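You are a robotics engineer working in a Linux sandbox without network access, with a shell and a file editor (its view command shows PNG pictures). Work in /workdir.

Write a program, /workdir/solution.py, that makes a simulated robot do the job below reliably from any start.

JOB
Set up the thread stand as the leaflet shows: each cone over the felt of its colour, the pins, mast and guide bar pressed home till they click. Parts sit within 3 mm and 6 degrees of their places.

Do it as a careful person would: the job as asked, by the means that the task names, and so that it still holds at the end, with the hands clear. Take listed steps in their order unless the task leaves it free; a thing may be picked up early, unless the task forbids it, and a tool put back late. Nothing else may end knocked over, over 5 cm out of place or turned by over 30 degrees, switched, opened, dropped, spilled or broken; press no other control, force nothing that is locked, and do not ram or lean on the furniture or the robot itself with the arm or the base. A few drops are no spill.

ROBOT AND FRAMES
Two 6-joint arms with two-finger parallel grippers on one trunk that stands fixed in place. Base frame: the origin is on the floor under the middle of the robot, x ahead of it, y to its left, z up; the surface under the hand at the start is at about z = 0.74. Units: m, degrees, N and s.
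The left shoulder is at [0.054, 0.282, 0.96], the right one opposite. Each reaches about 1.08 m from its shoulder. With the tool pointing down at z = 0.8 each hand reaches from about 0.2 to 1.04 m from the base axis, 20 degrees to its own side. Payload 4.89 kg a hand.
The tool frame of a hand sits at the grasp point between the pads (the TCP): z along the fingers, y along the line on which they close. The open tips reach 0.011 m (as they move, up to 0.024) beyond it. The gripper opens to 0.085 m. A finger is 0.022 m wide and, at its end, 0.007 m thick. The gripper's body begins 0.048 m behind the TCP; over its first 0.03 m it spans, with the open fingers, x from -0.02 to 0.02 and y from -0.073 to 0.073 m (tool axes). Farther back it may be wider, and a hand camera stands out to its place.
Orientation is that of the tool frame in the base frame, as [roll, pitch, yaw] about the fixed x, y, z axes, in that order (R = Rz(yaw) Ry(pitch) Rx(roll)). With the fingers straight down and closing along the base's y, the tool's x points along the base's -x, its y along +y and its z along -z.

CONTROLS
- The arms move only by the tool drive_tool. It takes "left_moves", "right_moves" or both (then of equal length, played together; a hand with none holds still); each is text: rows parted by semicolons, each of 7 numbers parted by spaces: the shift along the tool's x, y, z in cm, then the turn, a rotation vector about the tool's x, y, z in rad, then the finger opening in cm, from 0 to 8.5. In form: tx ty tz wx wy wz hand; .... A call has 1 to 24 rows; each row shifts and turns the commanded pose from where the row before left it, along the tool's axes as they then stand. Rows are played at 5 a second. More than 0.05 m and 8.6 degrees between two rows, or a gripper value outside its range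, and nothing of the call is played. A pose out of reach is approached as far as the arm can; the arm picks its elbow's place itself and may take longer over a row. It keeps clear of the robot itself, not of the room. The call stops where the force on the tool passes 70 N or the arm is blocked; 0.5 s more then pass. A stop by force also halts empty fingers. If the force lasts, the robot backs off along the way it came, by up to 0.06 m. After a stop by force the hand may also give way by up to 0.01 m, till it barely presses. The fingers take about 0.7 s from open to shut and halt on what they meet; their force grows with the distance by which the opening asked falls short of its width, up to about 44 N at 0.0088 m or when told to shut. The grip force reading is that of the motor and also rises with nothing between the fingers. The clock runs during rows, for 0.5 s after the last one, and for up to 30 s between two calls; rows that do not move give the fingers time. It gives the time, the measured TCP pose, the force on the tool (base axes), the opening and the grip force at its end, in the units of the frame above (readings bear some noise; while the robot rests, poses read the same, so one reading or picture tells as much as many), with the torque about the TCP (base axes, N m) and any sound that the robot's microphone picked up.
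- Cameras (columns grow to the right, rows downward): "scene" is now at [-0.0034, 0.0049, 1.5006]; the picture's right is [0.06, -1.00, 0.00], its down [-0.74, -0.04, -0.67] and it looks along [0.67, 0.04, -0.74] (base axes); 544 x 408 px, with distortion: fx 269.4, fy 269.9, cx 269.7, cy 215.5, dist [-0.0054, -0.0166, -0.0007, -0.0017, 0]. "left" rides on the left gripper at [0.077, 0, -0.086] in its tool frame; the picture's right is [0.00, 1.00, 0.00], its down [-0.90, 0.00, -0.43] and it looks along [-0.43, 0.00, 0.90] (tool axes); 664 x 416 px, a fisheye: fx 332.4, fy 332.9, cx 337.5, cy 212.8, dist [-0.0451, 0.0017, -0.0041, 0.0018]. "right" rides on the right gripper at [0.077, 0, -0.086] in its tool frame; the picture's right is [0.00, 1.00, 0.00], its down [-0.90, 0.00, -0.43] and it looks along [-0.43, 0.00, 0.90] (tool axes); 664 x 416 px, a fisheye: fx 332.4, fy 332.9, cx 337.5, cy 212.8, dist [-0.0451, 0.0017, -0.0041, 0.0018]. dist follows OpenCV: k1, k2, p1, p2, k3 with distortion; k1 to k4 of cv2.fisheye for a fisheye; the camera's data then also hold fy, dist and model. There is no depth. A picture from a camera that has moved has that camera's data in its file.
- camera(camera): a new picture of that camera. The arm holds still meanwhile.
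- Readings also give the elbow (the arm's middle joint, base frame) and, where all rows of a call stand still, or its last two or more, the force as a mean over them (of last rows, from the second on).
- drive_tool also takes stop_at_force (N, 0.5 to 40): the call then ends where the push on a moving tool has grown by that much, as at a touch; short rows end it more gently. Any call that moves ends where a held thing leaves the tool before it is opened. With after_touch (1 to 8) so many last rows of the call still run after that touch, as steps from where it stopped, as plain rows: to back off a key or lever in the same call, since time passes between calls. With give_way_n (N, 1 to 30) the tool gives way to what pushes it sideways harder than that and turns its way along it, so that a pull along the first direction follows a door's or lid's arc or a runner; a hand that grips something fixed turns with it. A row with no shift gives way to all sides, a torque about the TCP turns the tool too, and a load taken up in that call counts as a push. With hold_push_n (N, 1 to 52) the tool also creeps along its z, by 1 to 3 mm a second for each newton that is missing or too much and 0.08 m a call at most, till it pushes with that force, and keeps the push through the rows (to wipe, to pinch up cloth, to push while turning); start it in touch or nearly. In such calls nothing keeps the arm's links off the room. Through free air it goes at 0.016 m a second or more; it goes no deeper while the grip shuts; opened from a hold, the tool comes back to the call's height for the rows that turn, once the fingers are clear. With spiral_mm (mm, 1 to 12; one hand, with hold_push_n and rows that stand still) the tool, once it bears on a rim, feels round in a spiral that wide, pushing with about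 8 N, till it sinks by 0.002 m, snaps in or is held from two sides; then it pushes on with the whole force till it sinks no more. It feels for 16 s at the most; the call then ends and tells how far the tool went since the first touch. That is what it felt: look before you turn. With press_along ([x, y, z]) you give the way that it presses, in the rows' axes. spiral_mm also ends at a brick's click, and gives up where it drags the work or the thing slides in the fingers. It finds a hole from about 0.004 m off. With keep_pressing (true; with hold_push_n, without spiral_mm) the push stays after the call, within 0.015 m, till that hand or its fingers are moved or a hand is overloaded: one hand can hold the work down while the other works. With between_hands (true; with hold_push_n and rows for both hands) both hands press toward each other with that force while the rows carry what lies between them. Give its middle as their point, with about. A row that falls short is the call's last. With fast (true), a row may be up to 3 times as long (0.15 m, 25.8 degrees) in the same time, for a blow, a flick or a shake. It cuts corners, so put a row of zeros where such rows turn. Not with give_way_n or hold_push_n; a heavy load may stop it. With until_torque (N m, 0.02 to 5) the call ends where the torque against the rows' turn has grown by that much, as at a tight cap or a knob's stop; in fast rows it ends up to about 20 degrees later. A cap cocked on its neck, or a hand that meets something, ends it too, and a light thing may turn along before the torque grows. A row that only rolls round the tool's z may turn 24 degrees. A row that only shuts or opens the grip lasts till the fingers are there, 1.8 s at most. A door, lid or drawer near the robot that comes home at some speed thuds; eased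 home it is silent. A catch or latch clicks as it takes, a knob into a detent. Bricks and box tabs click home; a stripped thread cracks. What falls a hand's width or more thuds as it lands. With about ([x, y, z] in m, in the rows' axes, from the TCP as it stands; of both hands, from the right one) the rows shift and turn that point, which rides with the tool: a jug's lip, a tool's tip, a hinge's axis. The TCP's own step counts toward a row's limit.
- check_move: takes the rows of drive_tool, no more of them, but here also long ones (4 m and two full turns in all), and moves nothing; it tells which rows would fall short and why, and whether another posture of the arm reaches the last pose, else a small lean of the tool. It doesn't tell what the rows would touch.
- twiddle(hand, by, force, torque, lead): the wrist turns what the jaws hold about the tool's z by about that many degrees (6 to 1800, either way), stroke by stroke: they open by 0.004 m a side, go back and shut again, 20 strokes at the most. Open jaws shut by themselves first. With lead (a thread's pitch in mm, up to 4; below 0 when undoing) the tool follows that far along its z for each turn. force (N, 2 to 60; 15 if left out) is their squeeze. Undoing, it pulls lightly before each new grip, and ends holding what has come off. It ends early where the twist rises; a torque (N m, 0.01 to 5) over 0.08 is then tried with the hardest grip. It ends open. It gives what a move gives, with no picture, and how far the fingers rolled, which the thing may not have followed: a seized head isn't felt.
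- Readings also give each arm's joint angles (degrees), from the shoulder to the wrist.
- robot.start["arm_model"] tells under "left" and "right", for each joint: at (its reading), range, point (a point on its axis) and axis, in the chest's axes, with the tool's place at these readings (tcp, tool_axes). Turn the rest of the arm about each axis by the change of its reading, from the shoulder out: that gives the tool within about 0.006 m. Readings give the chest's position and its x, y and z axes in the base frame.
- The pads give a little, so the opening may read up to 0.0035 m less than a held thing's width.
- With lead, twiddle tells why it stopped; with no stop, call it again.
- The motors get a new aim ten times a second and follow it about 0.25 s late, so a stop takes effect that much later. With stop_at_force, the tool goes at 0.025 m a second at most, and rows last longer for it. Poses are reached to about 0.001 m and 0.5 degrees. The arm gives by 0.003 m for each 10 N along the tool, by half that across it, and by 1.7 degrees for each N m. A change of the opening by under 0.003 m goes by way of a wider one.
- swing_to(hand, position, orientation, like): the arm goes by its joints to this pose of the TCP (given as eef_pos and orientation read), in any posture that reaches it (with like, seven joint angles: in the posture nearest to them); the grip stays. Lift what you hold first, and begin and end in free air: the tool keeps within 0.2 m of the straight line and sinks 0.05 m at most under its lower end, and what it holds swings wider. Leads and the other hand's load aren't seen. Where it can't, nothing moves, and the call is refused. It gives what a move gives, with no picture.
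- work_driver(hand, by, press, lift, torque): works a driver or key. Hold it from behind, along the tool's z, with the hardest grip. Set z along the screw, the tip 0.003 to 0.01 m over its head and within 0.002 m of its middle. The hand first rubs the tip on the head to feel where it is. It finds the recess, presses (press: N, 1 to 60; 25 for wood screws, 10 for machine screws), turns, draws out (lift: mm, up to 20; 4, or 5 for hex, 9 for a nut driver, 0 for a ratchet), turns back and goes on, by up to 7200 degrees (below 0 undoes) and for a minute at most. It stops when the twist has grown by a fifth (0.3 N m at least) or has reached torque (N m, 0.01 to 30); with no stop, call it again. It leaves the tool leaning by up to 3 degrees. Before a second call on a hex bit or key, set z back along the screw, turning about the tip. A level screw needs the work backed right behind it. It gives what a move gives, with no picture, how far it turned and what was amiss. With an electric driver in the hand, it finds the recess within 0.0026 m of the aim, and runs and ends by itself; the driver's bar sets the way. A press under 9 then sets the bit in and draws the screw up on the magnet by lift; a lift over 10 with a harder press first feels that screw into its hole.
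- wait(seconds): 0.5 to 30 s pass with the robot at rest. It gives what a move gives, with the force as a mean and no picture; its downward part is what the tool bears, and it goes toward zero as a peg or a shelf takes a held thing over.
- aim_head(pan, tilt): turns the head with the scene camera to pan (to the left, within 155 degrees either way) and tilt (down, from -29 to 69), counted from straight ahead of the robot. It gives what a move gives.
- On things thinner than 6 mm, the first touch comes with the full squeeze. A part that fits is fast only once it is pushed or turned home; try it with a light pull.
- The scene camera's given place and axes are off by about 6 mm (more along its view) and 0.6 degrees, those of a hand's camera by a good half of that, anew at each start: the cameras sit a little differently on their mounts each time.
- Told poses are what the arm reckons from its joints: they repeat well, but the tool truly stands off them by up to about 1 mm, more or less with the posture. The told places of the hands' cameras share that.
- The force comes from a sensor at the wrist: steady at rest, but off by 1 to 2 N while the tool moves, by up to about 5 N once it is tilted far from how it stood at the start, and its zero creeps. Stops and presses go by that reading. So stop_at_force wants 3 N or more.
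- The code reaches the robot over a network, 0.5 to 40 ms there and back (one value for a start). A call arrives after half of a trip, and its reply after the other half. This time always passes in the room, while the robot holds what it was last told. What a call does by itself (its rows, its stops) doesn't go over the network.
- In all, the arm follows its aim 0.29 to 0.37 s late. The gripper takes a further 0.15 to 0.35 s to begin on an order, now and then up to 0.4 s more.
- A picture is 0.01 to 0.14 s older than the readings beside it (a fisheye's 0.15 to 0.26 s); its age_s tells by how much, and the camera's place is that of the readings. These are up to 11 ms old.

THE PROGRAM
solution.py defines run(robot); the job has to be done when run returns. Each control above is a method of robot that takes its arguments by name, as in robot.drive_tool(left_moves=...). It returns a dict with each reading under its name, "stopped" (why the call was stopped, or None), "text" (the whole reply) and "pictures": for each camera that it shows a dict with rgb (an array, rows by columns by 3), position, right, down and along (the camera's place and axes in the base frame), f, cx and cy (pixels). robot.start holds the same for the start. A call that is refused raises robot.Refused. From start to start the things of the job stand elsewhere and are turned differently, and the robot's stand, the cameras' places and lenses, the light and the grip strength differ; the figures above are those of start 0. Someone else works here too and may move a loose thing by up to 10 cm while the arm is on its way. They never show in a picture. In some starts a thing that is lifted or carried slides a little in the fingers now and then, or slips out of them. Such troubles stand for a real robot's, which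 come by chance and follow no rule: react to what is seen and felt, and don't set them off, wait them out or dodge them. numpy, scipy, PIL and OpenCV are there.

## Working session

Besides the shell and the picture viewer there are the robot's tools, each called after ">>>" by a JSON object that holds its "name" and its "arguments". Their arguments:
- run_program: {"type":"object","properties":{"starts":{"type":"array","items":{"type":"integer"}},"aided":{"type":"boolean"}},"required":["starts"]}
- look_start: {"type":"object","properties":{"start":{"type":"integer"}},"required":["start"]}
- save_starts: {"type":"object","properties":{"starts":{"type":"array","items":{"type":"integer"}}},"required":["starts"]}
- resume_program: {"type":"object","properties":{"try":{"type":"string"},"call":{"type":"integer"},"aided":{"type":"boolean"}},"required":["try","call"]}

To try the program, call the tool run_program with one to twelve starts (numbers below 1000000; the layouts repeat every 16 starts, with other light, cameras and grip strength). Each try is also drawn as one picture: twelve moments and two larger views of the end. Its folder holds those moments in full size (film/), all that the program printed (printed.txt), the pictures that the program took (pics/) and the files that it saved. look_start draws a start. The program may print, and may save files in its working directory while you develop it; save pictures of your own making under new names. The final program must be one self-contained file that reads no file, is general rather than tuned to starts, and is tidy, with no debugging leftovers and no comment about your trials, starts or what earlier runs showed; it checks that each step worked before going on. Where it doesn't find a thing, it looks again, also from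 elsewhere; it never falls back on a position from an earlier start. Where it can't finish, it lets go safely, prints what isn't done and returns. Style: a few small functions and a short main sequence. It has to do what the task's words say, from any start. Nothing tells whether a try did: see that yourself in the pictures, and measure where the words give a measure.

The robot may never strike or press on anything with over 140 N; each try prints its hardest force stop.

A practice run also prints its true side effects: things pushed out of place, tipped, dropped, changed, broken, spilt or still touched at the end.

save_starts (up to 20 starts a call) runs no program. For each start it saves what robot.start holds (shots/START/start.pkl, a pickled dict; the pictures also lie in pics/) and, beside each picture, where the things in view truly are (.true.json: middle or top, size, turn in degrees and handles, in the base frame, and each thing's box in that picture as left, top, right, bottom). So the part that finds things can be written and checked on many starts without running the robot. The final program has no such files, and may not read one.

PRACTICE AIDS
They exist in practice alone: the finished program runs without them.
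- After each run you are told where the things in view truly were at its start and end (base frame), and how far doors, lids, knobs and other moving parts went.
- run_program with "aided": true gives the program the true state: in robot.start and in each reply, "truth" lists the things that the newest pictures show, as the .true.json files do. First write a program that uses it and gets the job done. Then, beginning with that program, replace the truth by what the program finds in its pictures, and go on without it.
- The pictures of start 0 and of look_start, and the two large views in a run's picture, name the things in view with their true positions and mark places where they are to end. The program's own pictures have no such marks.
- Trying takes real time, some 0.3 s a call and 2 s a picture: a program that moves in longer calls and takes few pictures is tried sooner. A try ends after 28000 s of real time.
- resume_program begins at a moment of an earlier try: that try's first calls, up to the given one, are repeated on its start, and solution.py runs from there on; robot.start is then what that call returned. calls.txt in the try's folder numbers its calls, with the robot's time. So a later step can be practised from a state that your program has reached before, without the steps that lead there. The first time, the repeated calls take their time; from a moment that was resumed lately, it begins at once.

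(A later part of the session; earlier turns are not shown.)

View /workdir/dev/sc0.png

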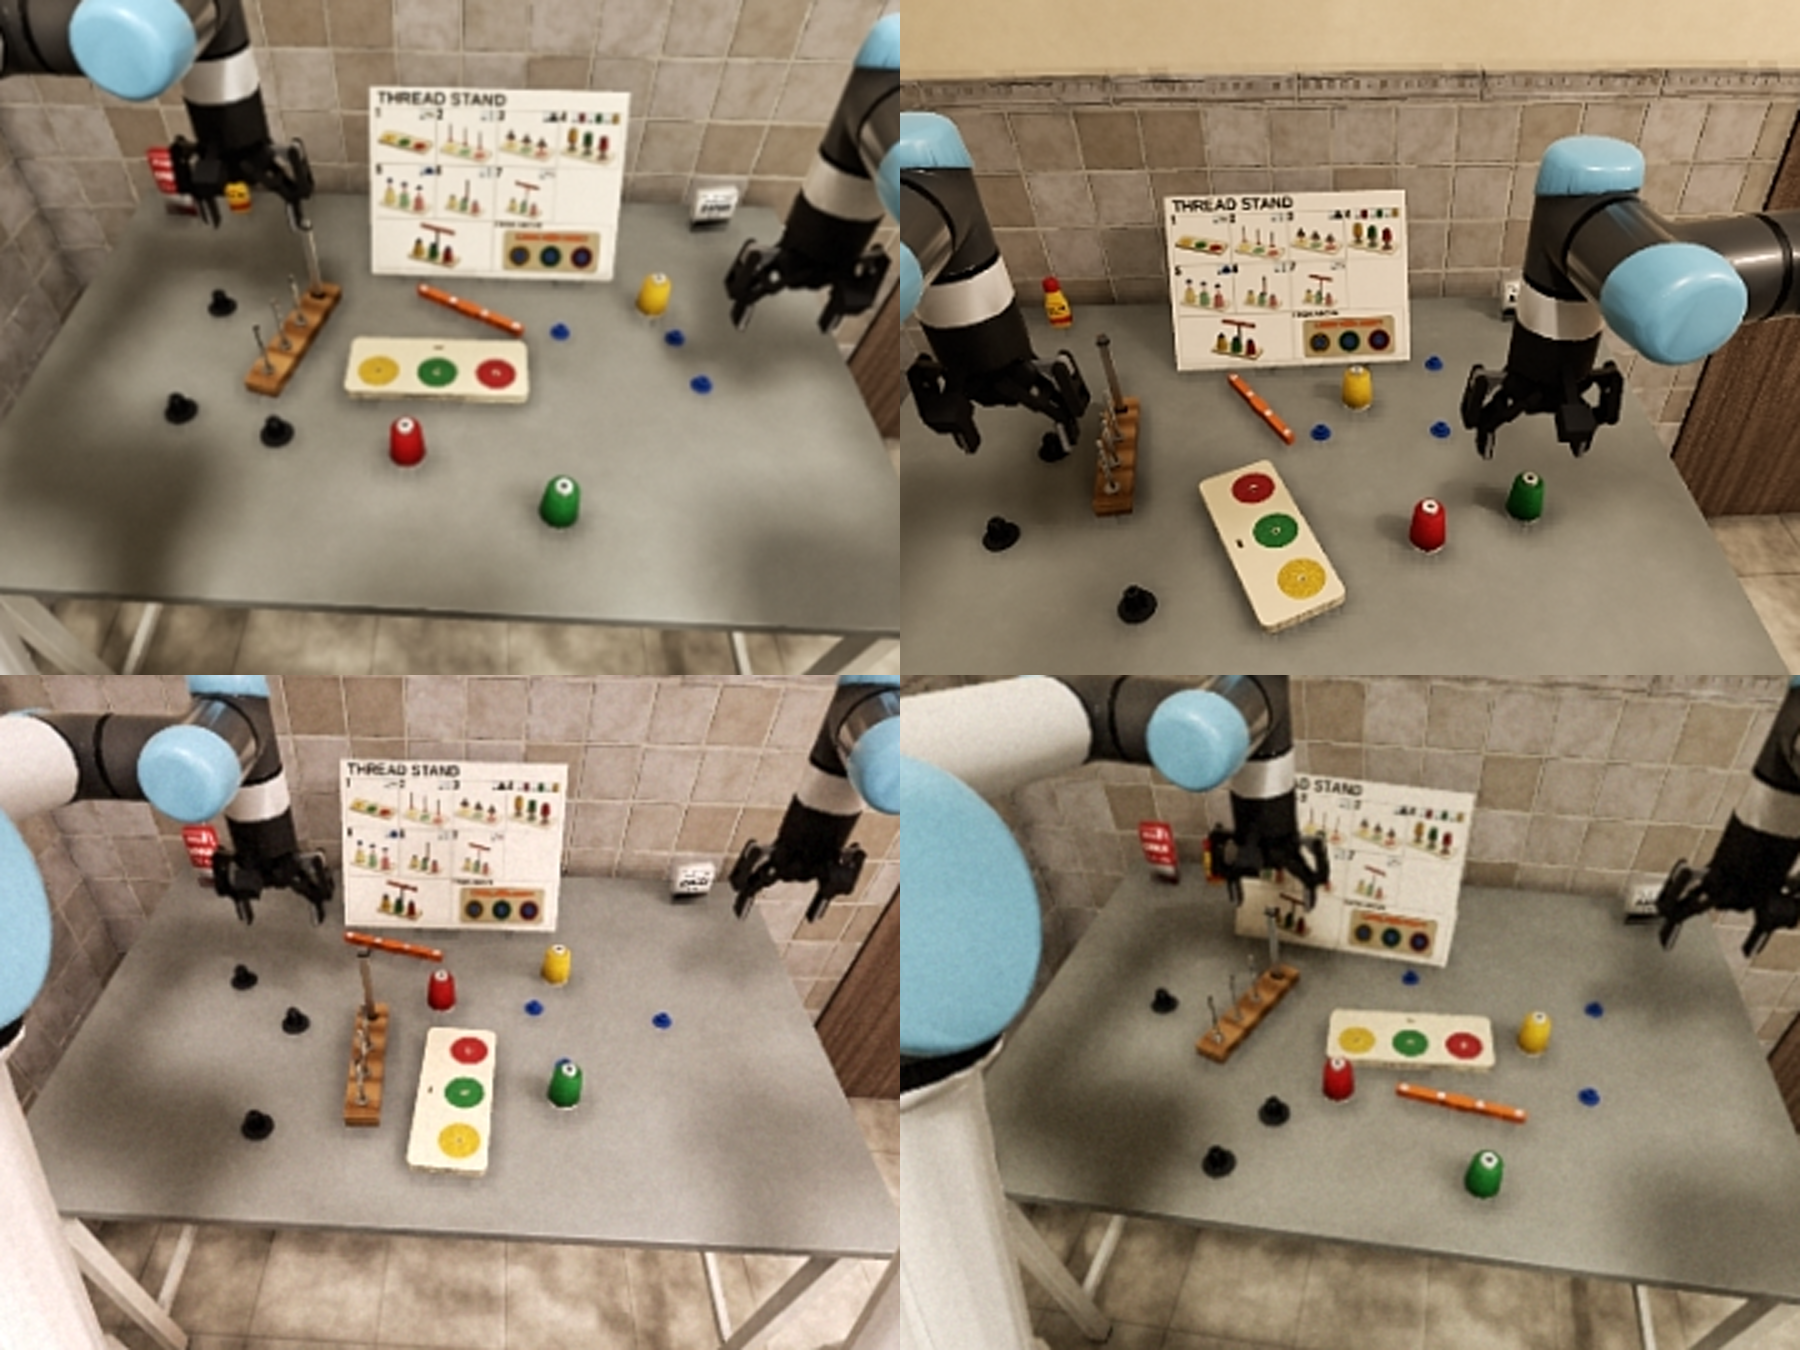

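View /workdir/dev/sc1.png

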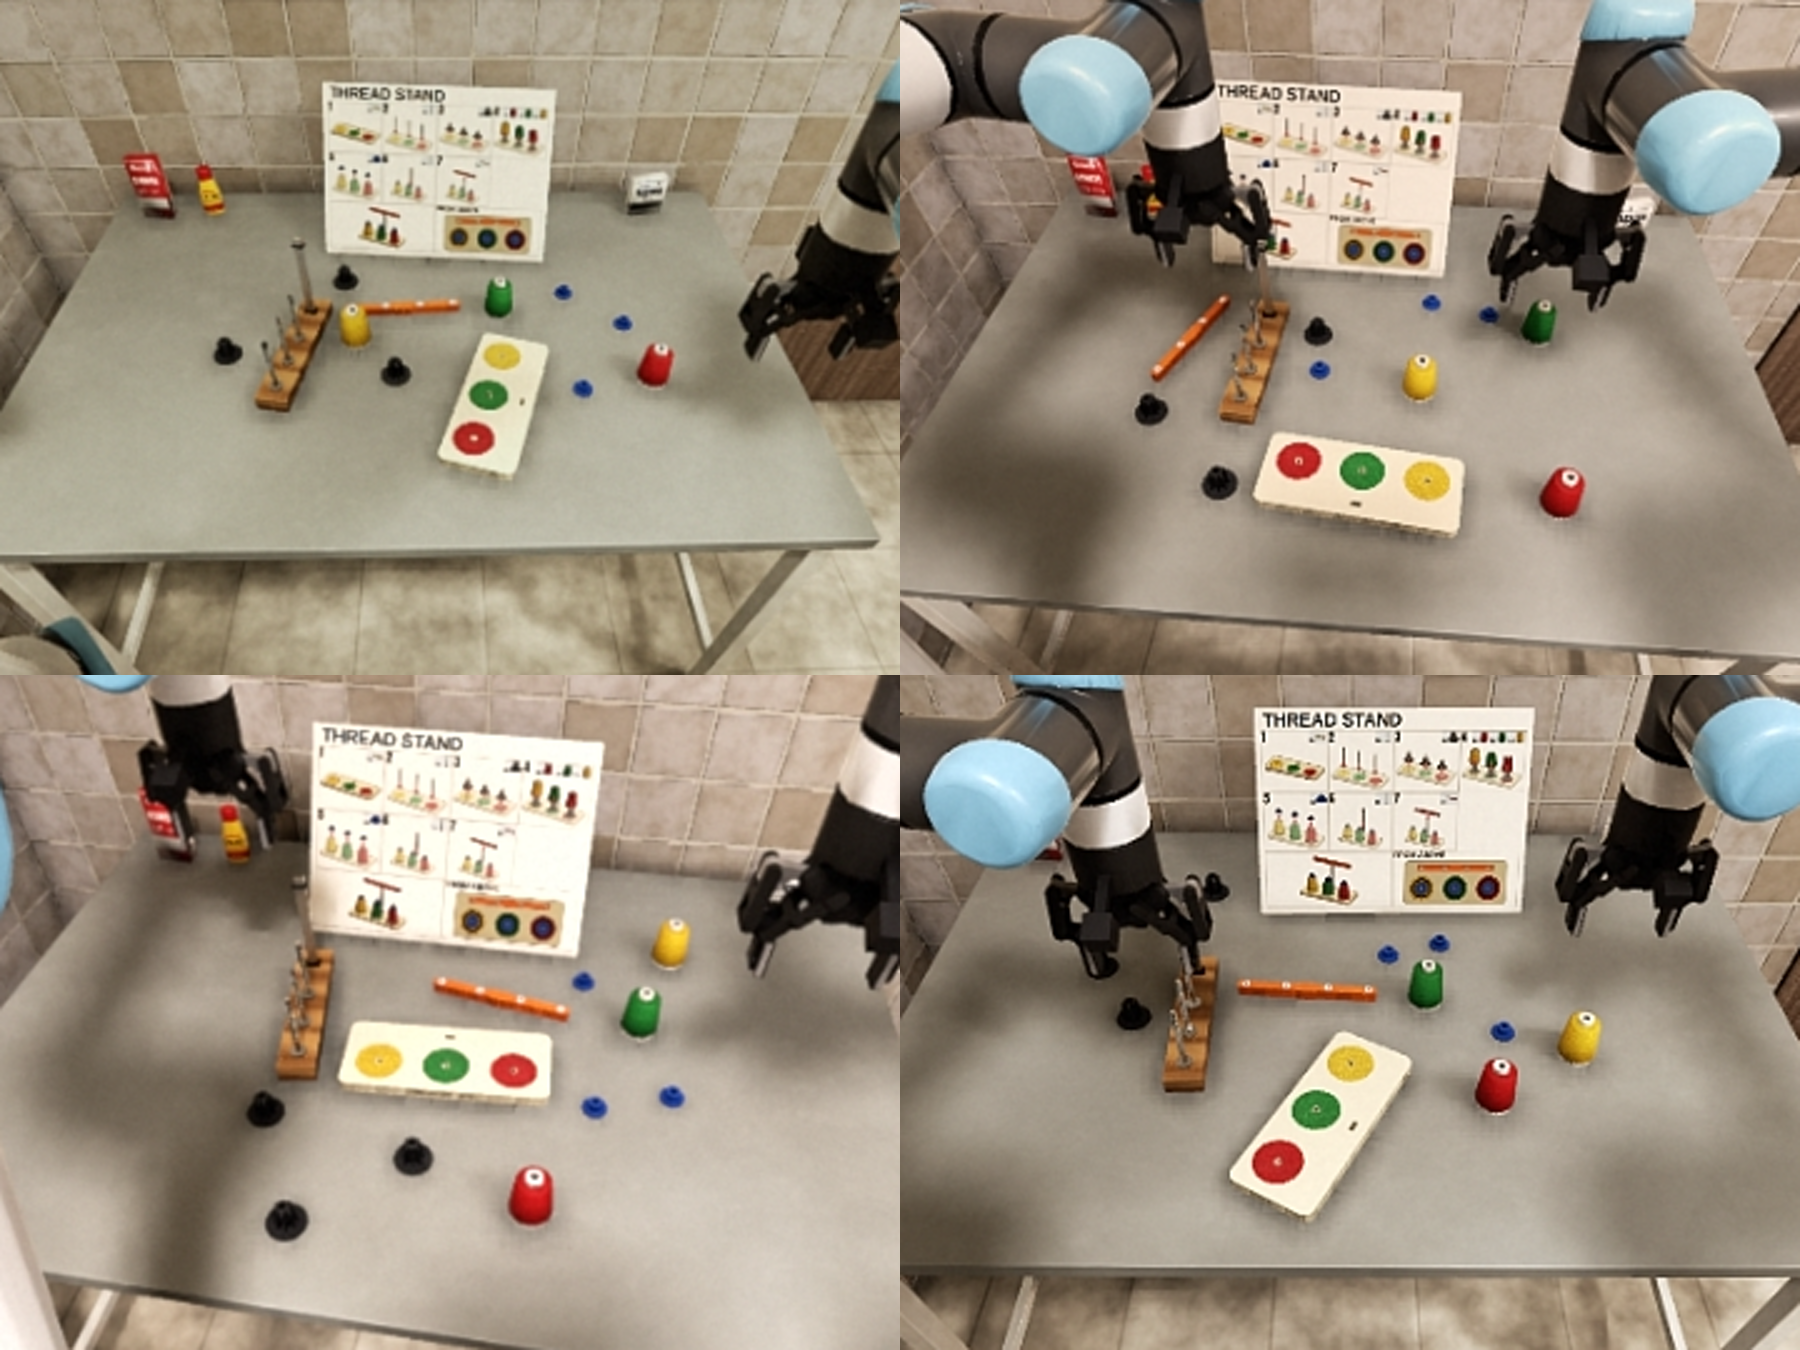

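View /workdir/dev/sc2.png

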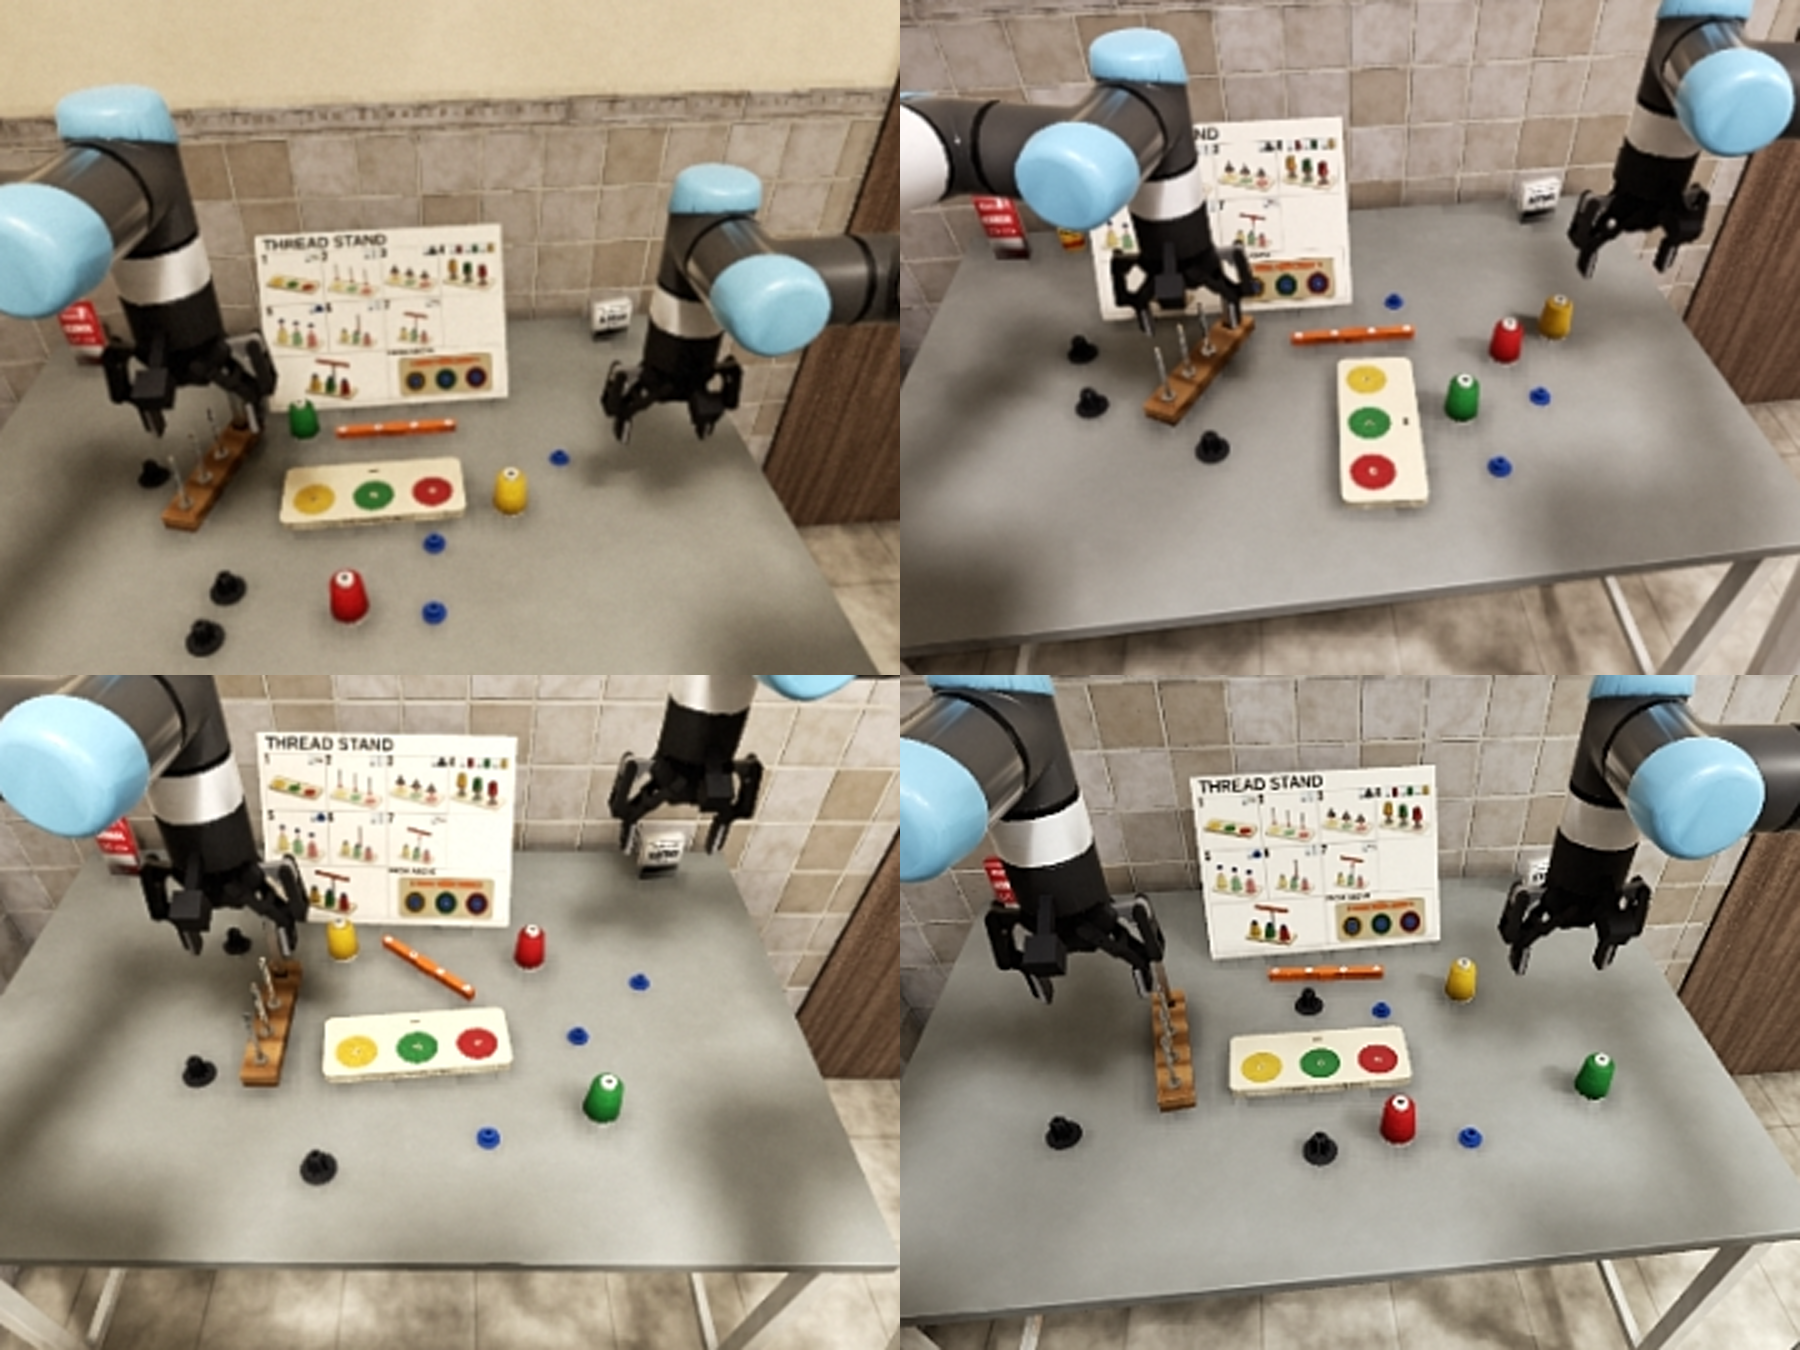

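View /workdir/dev/sc3.png

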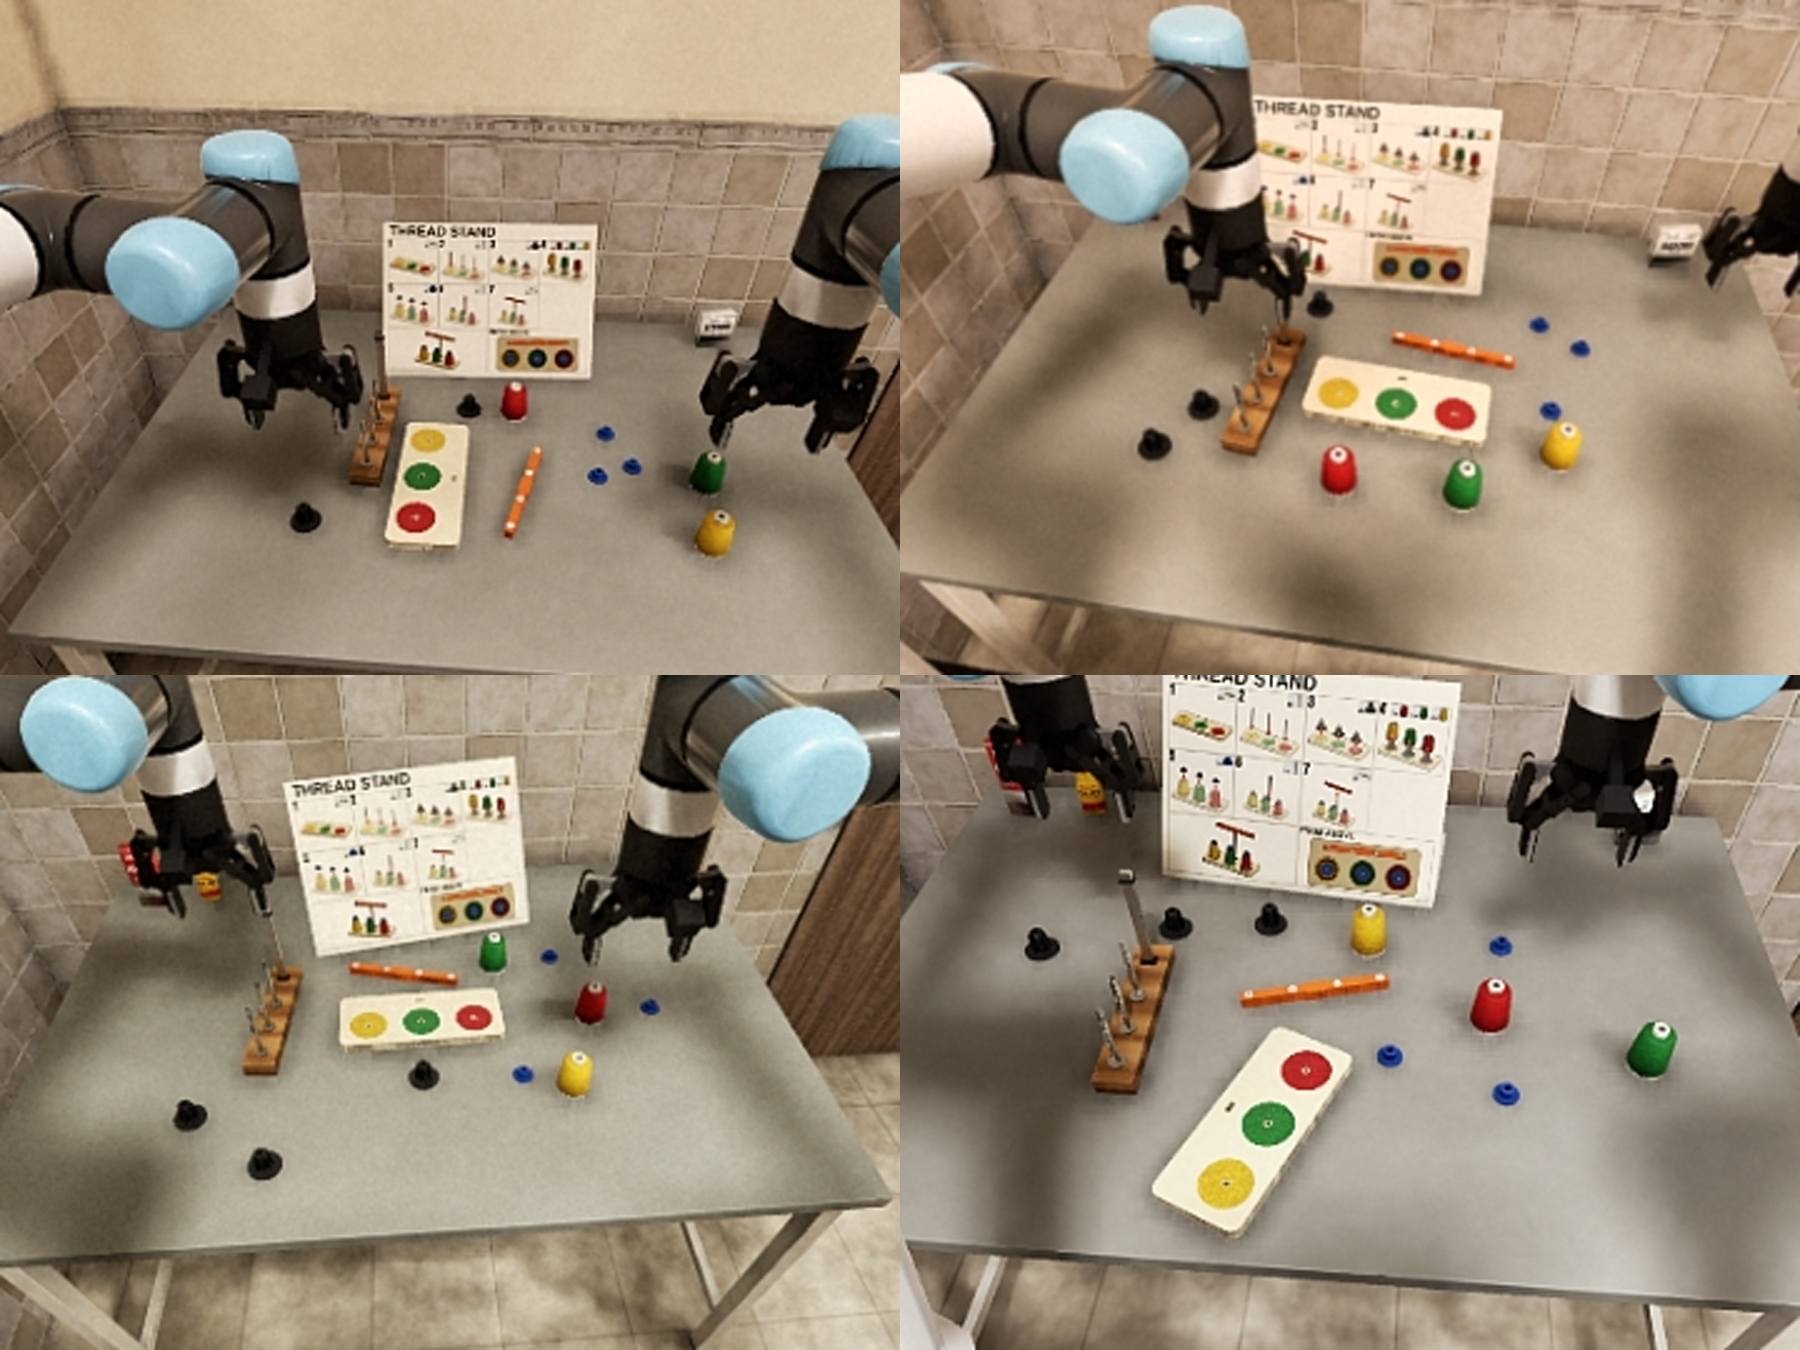

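```bash
cd /workdir; cat > dev/lib0.py <<'E'
import numpy as np, cv2, pickle, time
from scipy.spatial.transform import Rotation as Rot

def down(yaw, lean=0.0):
    """tool down; camera side opposite to heading yaw; lean>0 tips the fingers toward the heading"""
    return Rot.from_euler('z',yaw,degrees=True)*Rot.from_euler('y',-lean,degrees=True)*Rot.from_euler('xyz',[180,0,180],degrees=True)

class Hand:
    def __init__(s, robot, name):
        s.robot=robot; s.name=name; s.read(robot.start); s.p=s.pm.copy(); s.R=s.Rm; s.open=8.5
    def read(s,r):
        s.r=r
        s.pm=np.array(r[s.name+'_eef_pos']); s.Rm=Rot.from_euler('xyz',r[s.name+'_orientation'],degrees=True)
        s.f=np.array(r[s.name+'_force']); s.gap=r[s.name+'_finger_gap']
    def rows(s,p,R,opening,step=0.045,n=None):
        p=np.array(p,float); dv=(s.R.inv()*R).as_rotvec()
        n=n or max(1,int(np.ceil(max(np.linalg.norm(p-s.p)/step,np.linalg.norm(dv)/0.14))))
        out=[]; Rc=s.R
        for i in range(n):
            t=Rc.inv().apply((p-s.p)/n)*100
            out.append(' '.join(f'{v:.5f}' for v in [*t,*(dv/n),opening])); Rc=Rc*Rot.from_rotvec(dv/n)
        return out
    def go(s,p=None,R=None,opening=None,step=0.045,n=None,still=0,**kw):
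        p=s.p if p is None else np.array(p,float); R=s.R if R is None else R
        if opening is not None: s.open=opening
        rows=s.rows(p,R,s.open,step,n)+[f'0 0 0 0 0 0 {s.open}']*still
        for i in range(0,len(rows),24):
            r=s.robot.drive_tool(**{s.name+'_moves':';'.join(rows[i:i+24])},**kw)
            s.read(r)
            if r['stopped']: break
        if r['stopped'] or kw: s.p=s.pm.copy(); s.R=s.Rm
        else: s.p=p; s.R=R
        return r
    def pic(s):
        return s.robot.camera(camera=s.name)
E
cat dev/lib0.py > solution.py; cat >> solution.py <<'E'

def run(robot):
    L=Hand(robot,'left'); Rr=Hand(robot,'right')
    def look(h,p,R):
        r=h.go(p,R); print(np.round(p,3),'->',h.pm,np.degrees((h.Rm.inv()*R).magnitude()),r['stopped'],r[h.name+'_joint angles'], list(r['pictures'])); h.pic()
    r=L.go([0.65,0.25,1.06]); print(r['text'])
    look(L,[0.80,0.10,0.98],down(0,45))
    look(L,[0.90,0.15,0.97],down(0,45))
    look(L,[0.90,-0.0,0.97],down(0,45))
    look(L,[0.90,-0.0,0.87],down(0,45))
    look(L,[0.90,0.12,0.87],down(0,45))
    L.go([0.8,0.12,1.0])
    look(L,[0.70,0.058,0.86],down(0))
    look(L,[0.83,0.015,0.84],down(29))
    L.go([0.7,0.1,1.0])
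    look(L,[0.565,0.278,0.83],down(0))
    look(L,[0.56,0.278,0.82],down(0,35))
    L.go([0.6,0.1,0.9],down(0))
    look(L,[0.538,0.09,0.86],down(0))
    L.go([0.6,0.1,1.0],down(0))
    look(L,[0.72,0.21,0.88],down(76,20))
    look(L,[0.81,0.20,0.88],down(76,30))
    L.go([0.81,0.20,1.0],down(76,0))
    look(L,[0.835,0.264,0.95],down(76,0))
    look(L,[0.835,0.264,0.95],down(-14,0))
    L.go([0.6,0.35,1.05],down(0))
    look(Rr,[0.69,-0.341,0.80],down(0))
    look(Rr,[0.67,-0.341,0.80],down(0,35))
E
```

```text
(no output)
```

>>> {"name": "run_program", "arguments": {"starts": [0], "aided": true}}

```text
start 0: the program ran to its end; ended at 42 s after 39 calls; force stops 0; side effects: none; picture: runs/002_start0/film.png
truly, at the start (base frame, m): thread stand base middle [0.695, 0.058, 0.749], turned -89.0 degrees; black cone holder middle [0.826, 0.428, 0.757], turned -139.0 degrees; yellow thread cone middle [0.86, -0.289, 0.774], turned -164.0 degrees; blue spool cap middle [0.69, -0.341, 0.747], turned 16.0 degrees; black cone holder middle [0.565, 0.278, 0.757], turned -143.0 degrees; green thread cone middle [0.454, -0.112, 0.774], turned 33.0 degrees; blue spool cap middle [0.794, -0.134, 0.747], turned 12.0 degrees; black cone holder middle [0.599, 0.426, 0.757], turned -102.0 degrees; red thread cone middle [0.538, 0.09, 0.774], turned 180.0 degrees; blue spool cap middle [0.789, -0.317, 0.747], turned -66.0 degrees; spool pin middle [0.666, 0.308, 0.804], turned -104.0 degrees; spool pin middle [0.719, 0.294, 0.804], turned -104.0 degrees; spool pin middle [0.772, 0.281, 0.804], turned -104.0 degrees; flat mast middle [0.835, 0.264, 0.832], turned -104.0 degrees; orange guide bar middle [0.833, 0.015, 0.748], turned -119.0 degrees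; wooden pin block middle [0.753, 0.286, 0.752], turned -104.0 degrees
truly, at the end (base frame, m): thread stand base middle [0.695, 0.058, 0.749], turned -89.0 degrees; black cone holder middle [0.826, 0.428, 0.757], turned -139.0 degrees; yellow thread cone middle [0.86, -0.289, 0.774], turned -164.0 degrees; blue spool cap middle [0.69, -0.341, 0.747], turned 16.0 degrees; black cone holder middle [0.565, 0.278, 0.757], turned -143.0 degrees; green thread cone middle [0.454, -0.112, 0.774], turned 33.0 degrees; blue spool cap middle [0.794, -0.134, 0.747], turned 12.0 degrees; black cone holder middle [0.599, 0.426, 0.757], turned -102.0 degrees; red thread cone middle [0.538, 0.09, 0.774], turned 180.0 degrees; blue spool cap middle [0.789, -0.317, 0.747], turned -66.0 degrees; spool pin middle [0.666, 0.308, 0.804], turned -104.0 degrees; spool pin middle [0.719, 0.294, 0.804], turned -104.0 degrees; spool pin middle [0.772, 0.281, 0.804], turned -104.0 degrees; flat mast middle [0.835, 0.264, 0.832], turned -104.0 degrees; orange guide bar middle [0.833, 0.015, 0.748], turned -119.0 degrees; wooden pin block middle [0.753, 0.286, 0.752], turned -104.0 degrees
]
left_finger_gap: 0.0852
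left_grip_force: 0.0
left_joint angles: [3.4, 15.4, 0.0, 84.6, 100.0, 90.0, 3.4]
left_elbow: [0.172, 0.406, 1.3701]
right_eef_pos: [0.5457, -0.3279, 1.0057]
right_orientation: [-180.0, 0.0, 180.0]
right_force: [-0.3, 0.1, -0.3]
right_ft_torque: [-0.01, -0.04, 0.0]
right_finger_gap: 0.0852
right_grip_force: 0.1
right_joint angles: [-5.0, 1.2, 0.0, 109.3, 110.5, 90.0, -5.0]
right_elbow: [0.0688, -0.4141, 1.3848]
left joints allow a turn about the tool's z of: [170.0, -170.0]
chest position: [-0.0001, 0.0, 0.96]
chest axes: [[1.0, 0.0, 0.0], [0.0, 1.0, 0.0], [0.0, 0.0, 1.0]]
head pan, tilt: [3.4, 48.0]
[0.8  0.1  0.98] -> [0.7998 0.1    0.9801] 0.31622772989364517 None [17.6, 35.2, 0.0, 89.7, 168.4, 102.5, 12.8] []
[0.9  0.15 0.97] -> [0.8997 0.1499 0.97  ] 0.282842640675567 None [11.3, 44.2, 0.0, 75.2, 163.6, 98.1, 8.2] []
[ 0.9  -0.    0.97] -> [8.995e-01 1.000e-04 9.708e-01] 0.39037076638621904 None [22.4, 53.0, 0.0, 58.2, 153.7, 105.9, 16.5] []
[ 0.9  -0.    0.87] -> [ 9.000e-01 -1.000e-04  8.698e-01] 0.30000000000001875 None [22.4, 59.9, 0.0, 60.7, 163.4, 105.8, 16.4] []
[0.9  0.12 0.87] -> [0.8998 0.1205 0.8701] 0.25987793882163995 None [13.6, 53.3, 0.0, 74.9, 172.5, 99.6, 9.9] []
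[0.7   0.058 0.86 ] -> [0.6994 0.0578 0.8607] 0.22360677504512733 None [19.1, 40.3, 0.0, 77.4, 117.7, 90.2, 19.1] []
[0.83  0.015 0.84 ] -> [0.8304 0.016  0.8404] 0.1731546681208717 None [18.8, 61.9, 0.0, 39.6, 101.7, 90.0, 47.9] []
[0.565 0.278 0.83 ] -> [0.5648 0.2783 0.8301] 0.22360677504513155 None [0.9, 19.5, 0.0, 118.0, 137.5, 90.0, 1.1] []
[0.56  0.278 0.82 ] -> [0.5596 0.2791 0.8198] 0.09999999999999848 None [1.1, 26.2, 0.0, 140.0, 201.2, 90.7, 1.0] []
[0.538 0.09  0.86 ] -> [0.5376 0.0902 0.8591] 0.374025608561041 None [21.2, 22.6, 0.0, 107.3, 130.1, 90.0, 21.5] []
[0.72 0.21 0.88] -> [0.7201 0.2105 0.8791] 0.20000000000002 None [13.4, 36.1, 0.0, 84.1, 120.6, 110.0, 89.1] []
[0.81 0.2  0.88] -> [0.81   0.201  0.8801] 0.22360677504513557 None [15.3, 49.1, 0.0, 63.0, 111.2, 119.9, 91.7] []
[0.835 0.264 0.95 ] -> [0.8348 0.2645 0.95  ] 0.14142134726242453 None [1.6, 43.8, 0.0, 57.2, 101.1, 90.1, 77.8] []
[0.835 0.264 0.95 ] -> [0.8351 0.2648 0.9497] 0.24487766449527126 None [1.5, 43.7, 0.0, 57.5, 101.4, 89.8, -12.4] []
[ 0.69  -0.341  0.8  ] -> [ 0.6892 -0.3411  0.7997] 0.2 None [-5.1, 34.0, 0.0, 99.7, 133.4, 90.0, -5.1] []
[ 0.67  -0.341  0.8  ] -> [ 0.6693 -0.3411  0.8   ] 0.2590638837112256 None [-6.9, 34.6, 0.0, 125.3, 194.4, 85.9, -5.6] []
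```

```bash
cd /workdir; ls runs/002_start0 runs/002_start0/pics; head -c 1500 runs/002_start0/printed.txt; head -20 runs/002_start0/calls.txt; cat > dev/mont.py <<'E'
import sys,cv2,numpy as np,glob
def mont(files,out,cols=2,scale=1.0,crop=None,rot=False):
    ims=[]
    for f in files:
        im=cv2.imread(f)
        if crop: im=im[crop[1]:crop[3],crop[0]:crop[2]]
        if rot: im=im[::-1,::-1]
        im=cv2.resize(im,None,fx=scale,fy=scale,interpolation=cv2.INTER_CUBIC)
        cv2.putText(im,f.split('/')[-1],(4,14),0,0.5,(255,0,255),1)
        ims.append(im)
    h=max(i.shape[0] for i in ims); w=max(i.shape[1] for i in ims)
    ims=[cv2.copyMakeBorder(i,0,h-i.shape[0],0,w-i.shape[1],0) for i in ims]
    while len(ims)%cols: ims.append(np.zeros_like(ims[0]))
    cv2.imwrite(out,np.vstack([np.hstack(ims[i:i+cols]) for i in range(0,len(ims),cols)]))
E
python3 -c "
import sys;sys.path.insert(0,'dev')
from mont import *
f=sorted(glob.glob('runs/002_start0/pics/*.png'));print(f)
f=[x for x in f if '/000' not in x]
mont(f[1:5],'dev/a.png',2,1.4,rot=True)
mont(f[5:11],'dev/b.png',2,1.3)
mont(f[11:],'dev/c.png',2,1.3)
"
```

```text
runs/002_start0:
calls.txt
film
film.png
pics
printed.txt
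solution.py

runs/002_start0/pics:
000_left.json
000_left.png
000_right.json
000_right.png
000_scene.json
000_scene.png
003_left.json
003_left.png
005_left.json
005_left.png
008_left.json
008_left.png
010_left.json
010_left.png
012_left.json
012_left.png
016_left.json
016_left.png
018_left.json
018_left.png
022_left.json
022_left.png
024_left.json
024_left.png
028_left.json
028_left.png
031_left.json
031_left.png
034_left.json
034_left.png
037_left.json
037_left.png
040_left.json
040_left.png
043_right.json
043_right.png
046_right.json
046_right.png
clock: 1.5
left_eef_pos: [0.6499, 0.2508, 1.0603]
left_orientation: [180.0, 0.0, -180.0]
left_force: [-0.3, -0.8, -0.4]
left_ft_torque: [0.1, -0.03, -0.01]
left_finger_gap: 0.0852
left_grip_force: 0.0
left_joint angles: [3.4, 15.4, 0.0, 84.6, 100.0, 90.0, 3.4]
left_elbow: [0.172, 0.406, 1.3701]
right_eef_pos: [0.5457, -0.3279, 1.0057]
right_orientation: [-180.0, 0.0, 180.0]
right_force: [-0.3, 0.1, -0.3]
right_ft_torque: [-0.01, -0.04, 0.0]
right_finger_gap: 0.0852
right_grip_force: 0.1
right_joint angles: [-5.0, 1.2, 0.0, 109.3, 110.5, 90.0, -5.0]
right_elbow: [0.0688, -0.4141, 1.3848]
left joints allow a turn about the tool's z of: [170.0, -170.0]
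chest position: [-0.0001, 0.0, 0.96]
chest axes: [[1.0, 0.0, 0.0], [0.0, 1.0, 0.0], [0.0, 0.0, 1.0]]
head pan, tilt: [3.4, 48.0]
[0.8  0.1  0.98] -> [0.7998 0.1    0.9801] 0.31622772989364517 None [17.6, 35.2, 0.0, 89.7, 168.4, 102.5, 12.8] []
[0.9  0.15 0.97] -> [0.8997 0.1499 0.97  ] 0.282842640675567 None [11.3, 44.2, 0.0, 75.2, 163.6, 98.1, 8.2] []
[ 0.9  -0.    0.97] -> [8.995e-01 1.000e-04 9.708e-01] 0.39037076638621904 None [22.4, 53.0, 0.0, 58.2, 153.7, 105.9, 16.5] []
[ 0.9  -0.    0.87] -> [ 9.000e-01 -1.000e-04  8.698e-01] 0.30000000000001875 None [22.4, 59.9, 0.0, 60.7, 163.4, 105.8, 16.4] []
[0.9  0.12 0.87] -> [0.8998 0.1205 0.8701] 0.25987793882163995 None [13.6, 53.3, 0.0, 74.9, 172.5, 99.6, 9.9] []
[0.7   0.058 0.86 ] -> [0.6994 0.0578 0.8607] 0.22360677504512733 None [19.1, 40.3, 0.0, 77.4, 117.7, 90.2, 19.1] []
1 1.5 s drive_tool
2 3.5 s drive_tool
3 3.5 s camera
4 4.8 s drive_tool
5 4.8 s camera
6 6.3 s drive_tool
7 6.3 s camera
8 7.6 s drive_tool
9 7.7 s camera
10 8.9 s drive_tool
11 9.0 s camera
12 10.4 s drive_tool
13 12.3 s drive_tool
14 12.3 s camera
15 14.0 s drive_tool
16 14.0 s camera
17 15.8 s drive_tool
18 17.9 s drive_tool
19 17.9 s camera
20 19.6 s drive_tool
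['runs/002_start0/pics/000_left.png', 'runs/002_start0/pics/000_right.png', 'runs/002_start0/pics/000_scene.png', 'runs/002_start0/pics/003_left.png', 'runs/002_start0/pics/005_left.png', 'runs/002_start0/pics/008_left.png', 'runs/002_start0/pics/010_left.png', 'runs/002_start0/pics/012_left.png', 'runs/002_start0/pics/016_left.png', 'runs/002_start0/pics/018_left.png', 'runs/002_start0/pics/022_left.png', 'runs/002_start0/pics/024_left.png', 'runs/002_start0/pics/028_left.png', 'runs/002_start0/pics/031_left.png', 'runs/002_start0/pics/034_left.png', 'runs/002_start0/pics/037_left.png', 'runs/002_start0/pics/040_left.png', 'runs/002_start0/pics/043_right.png', 'runs/002_start0/pics/046_right.png']
```

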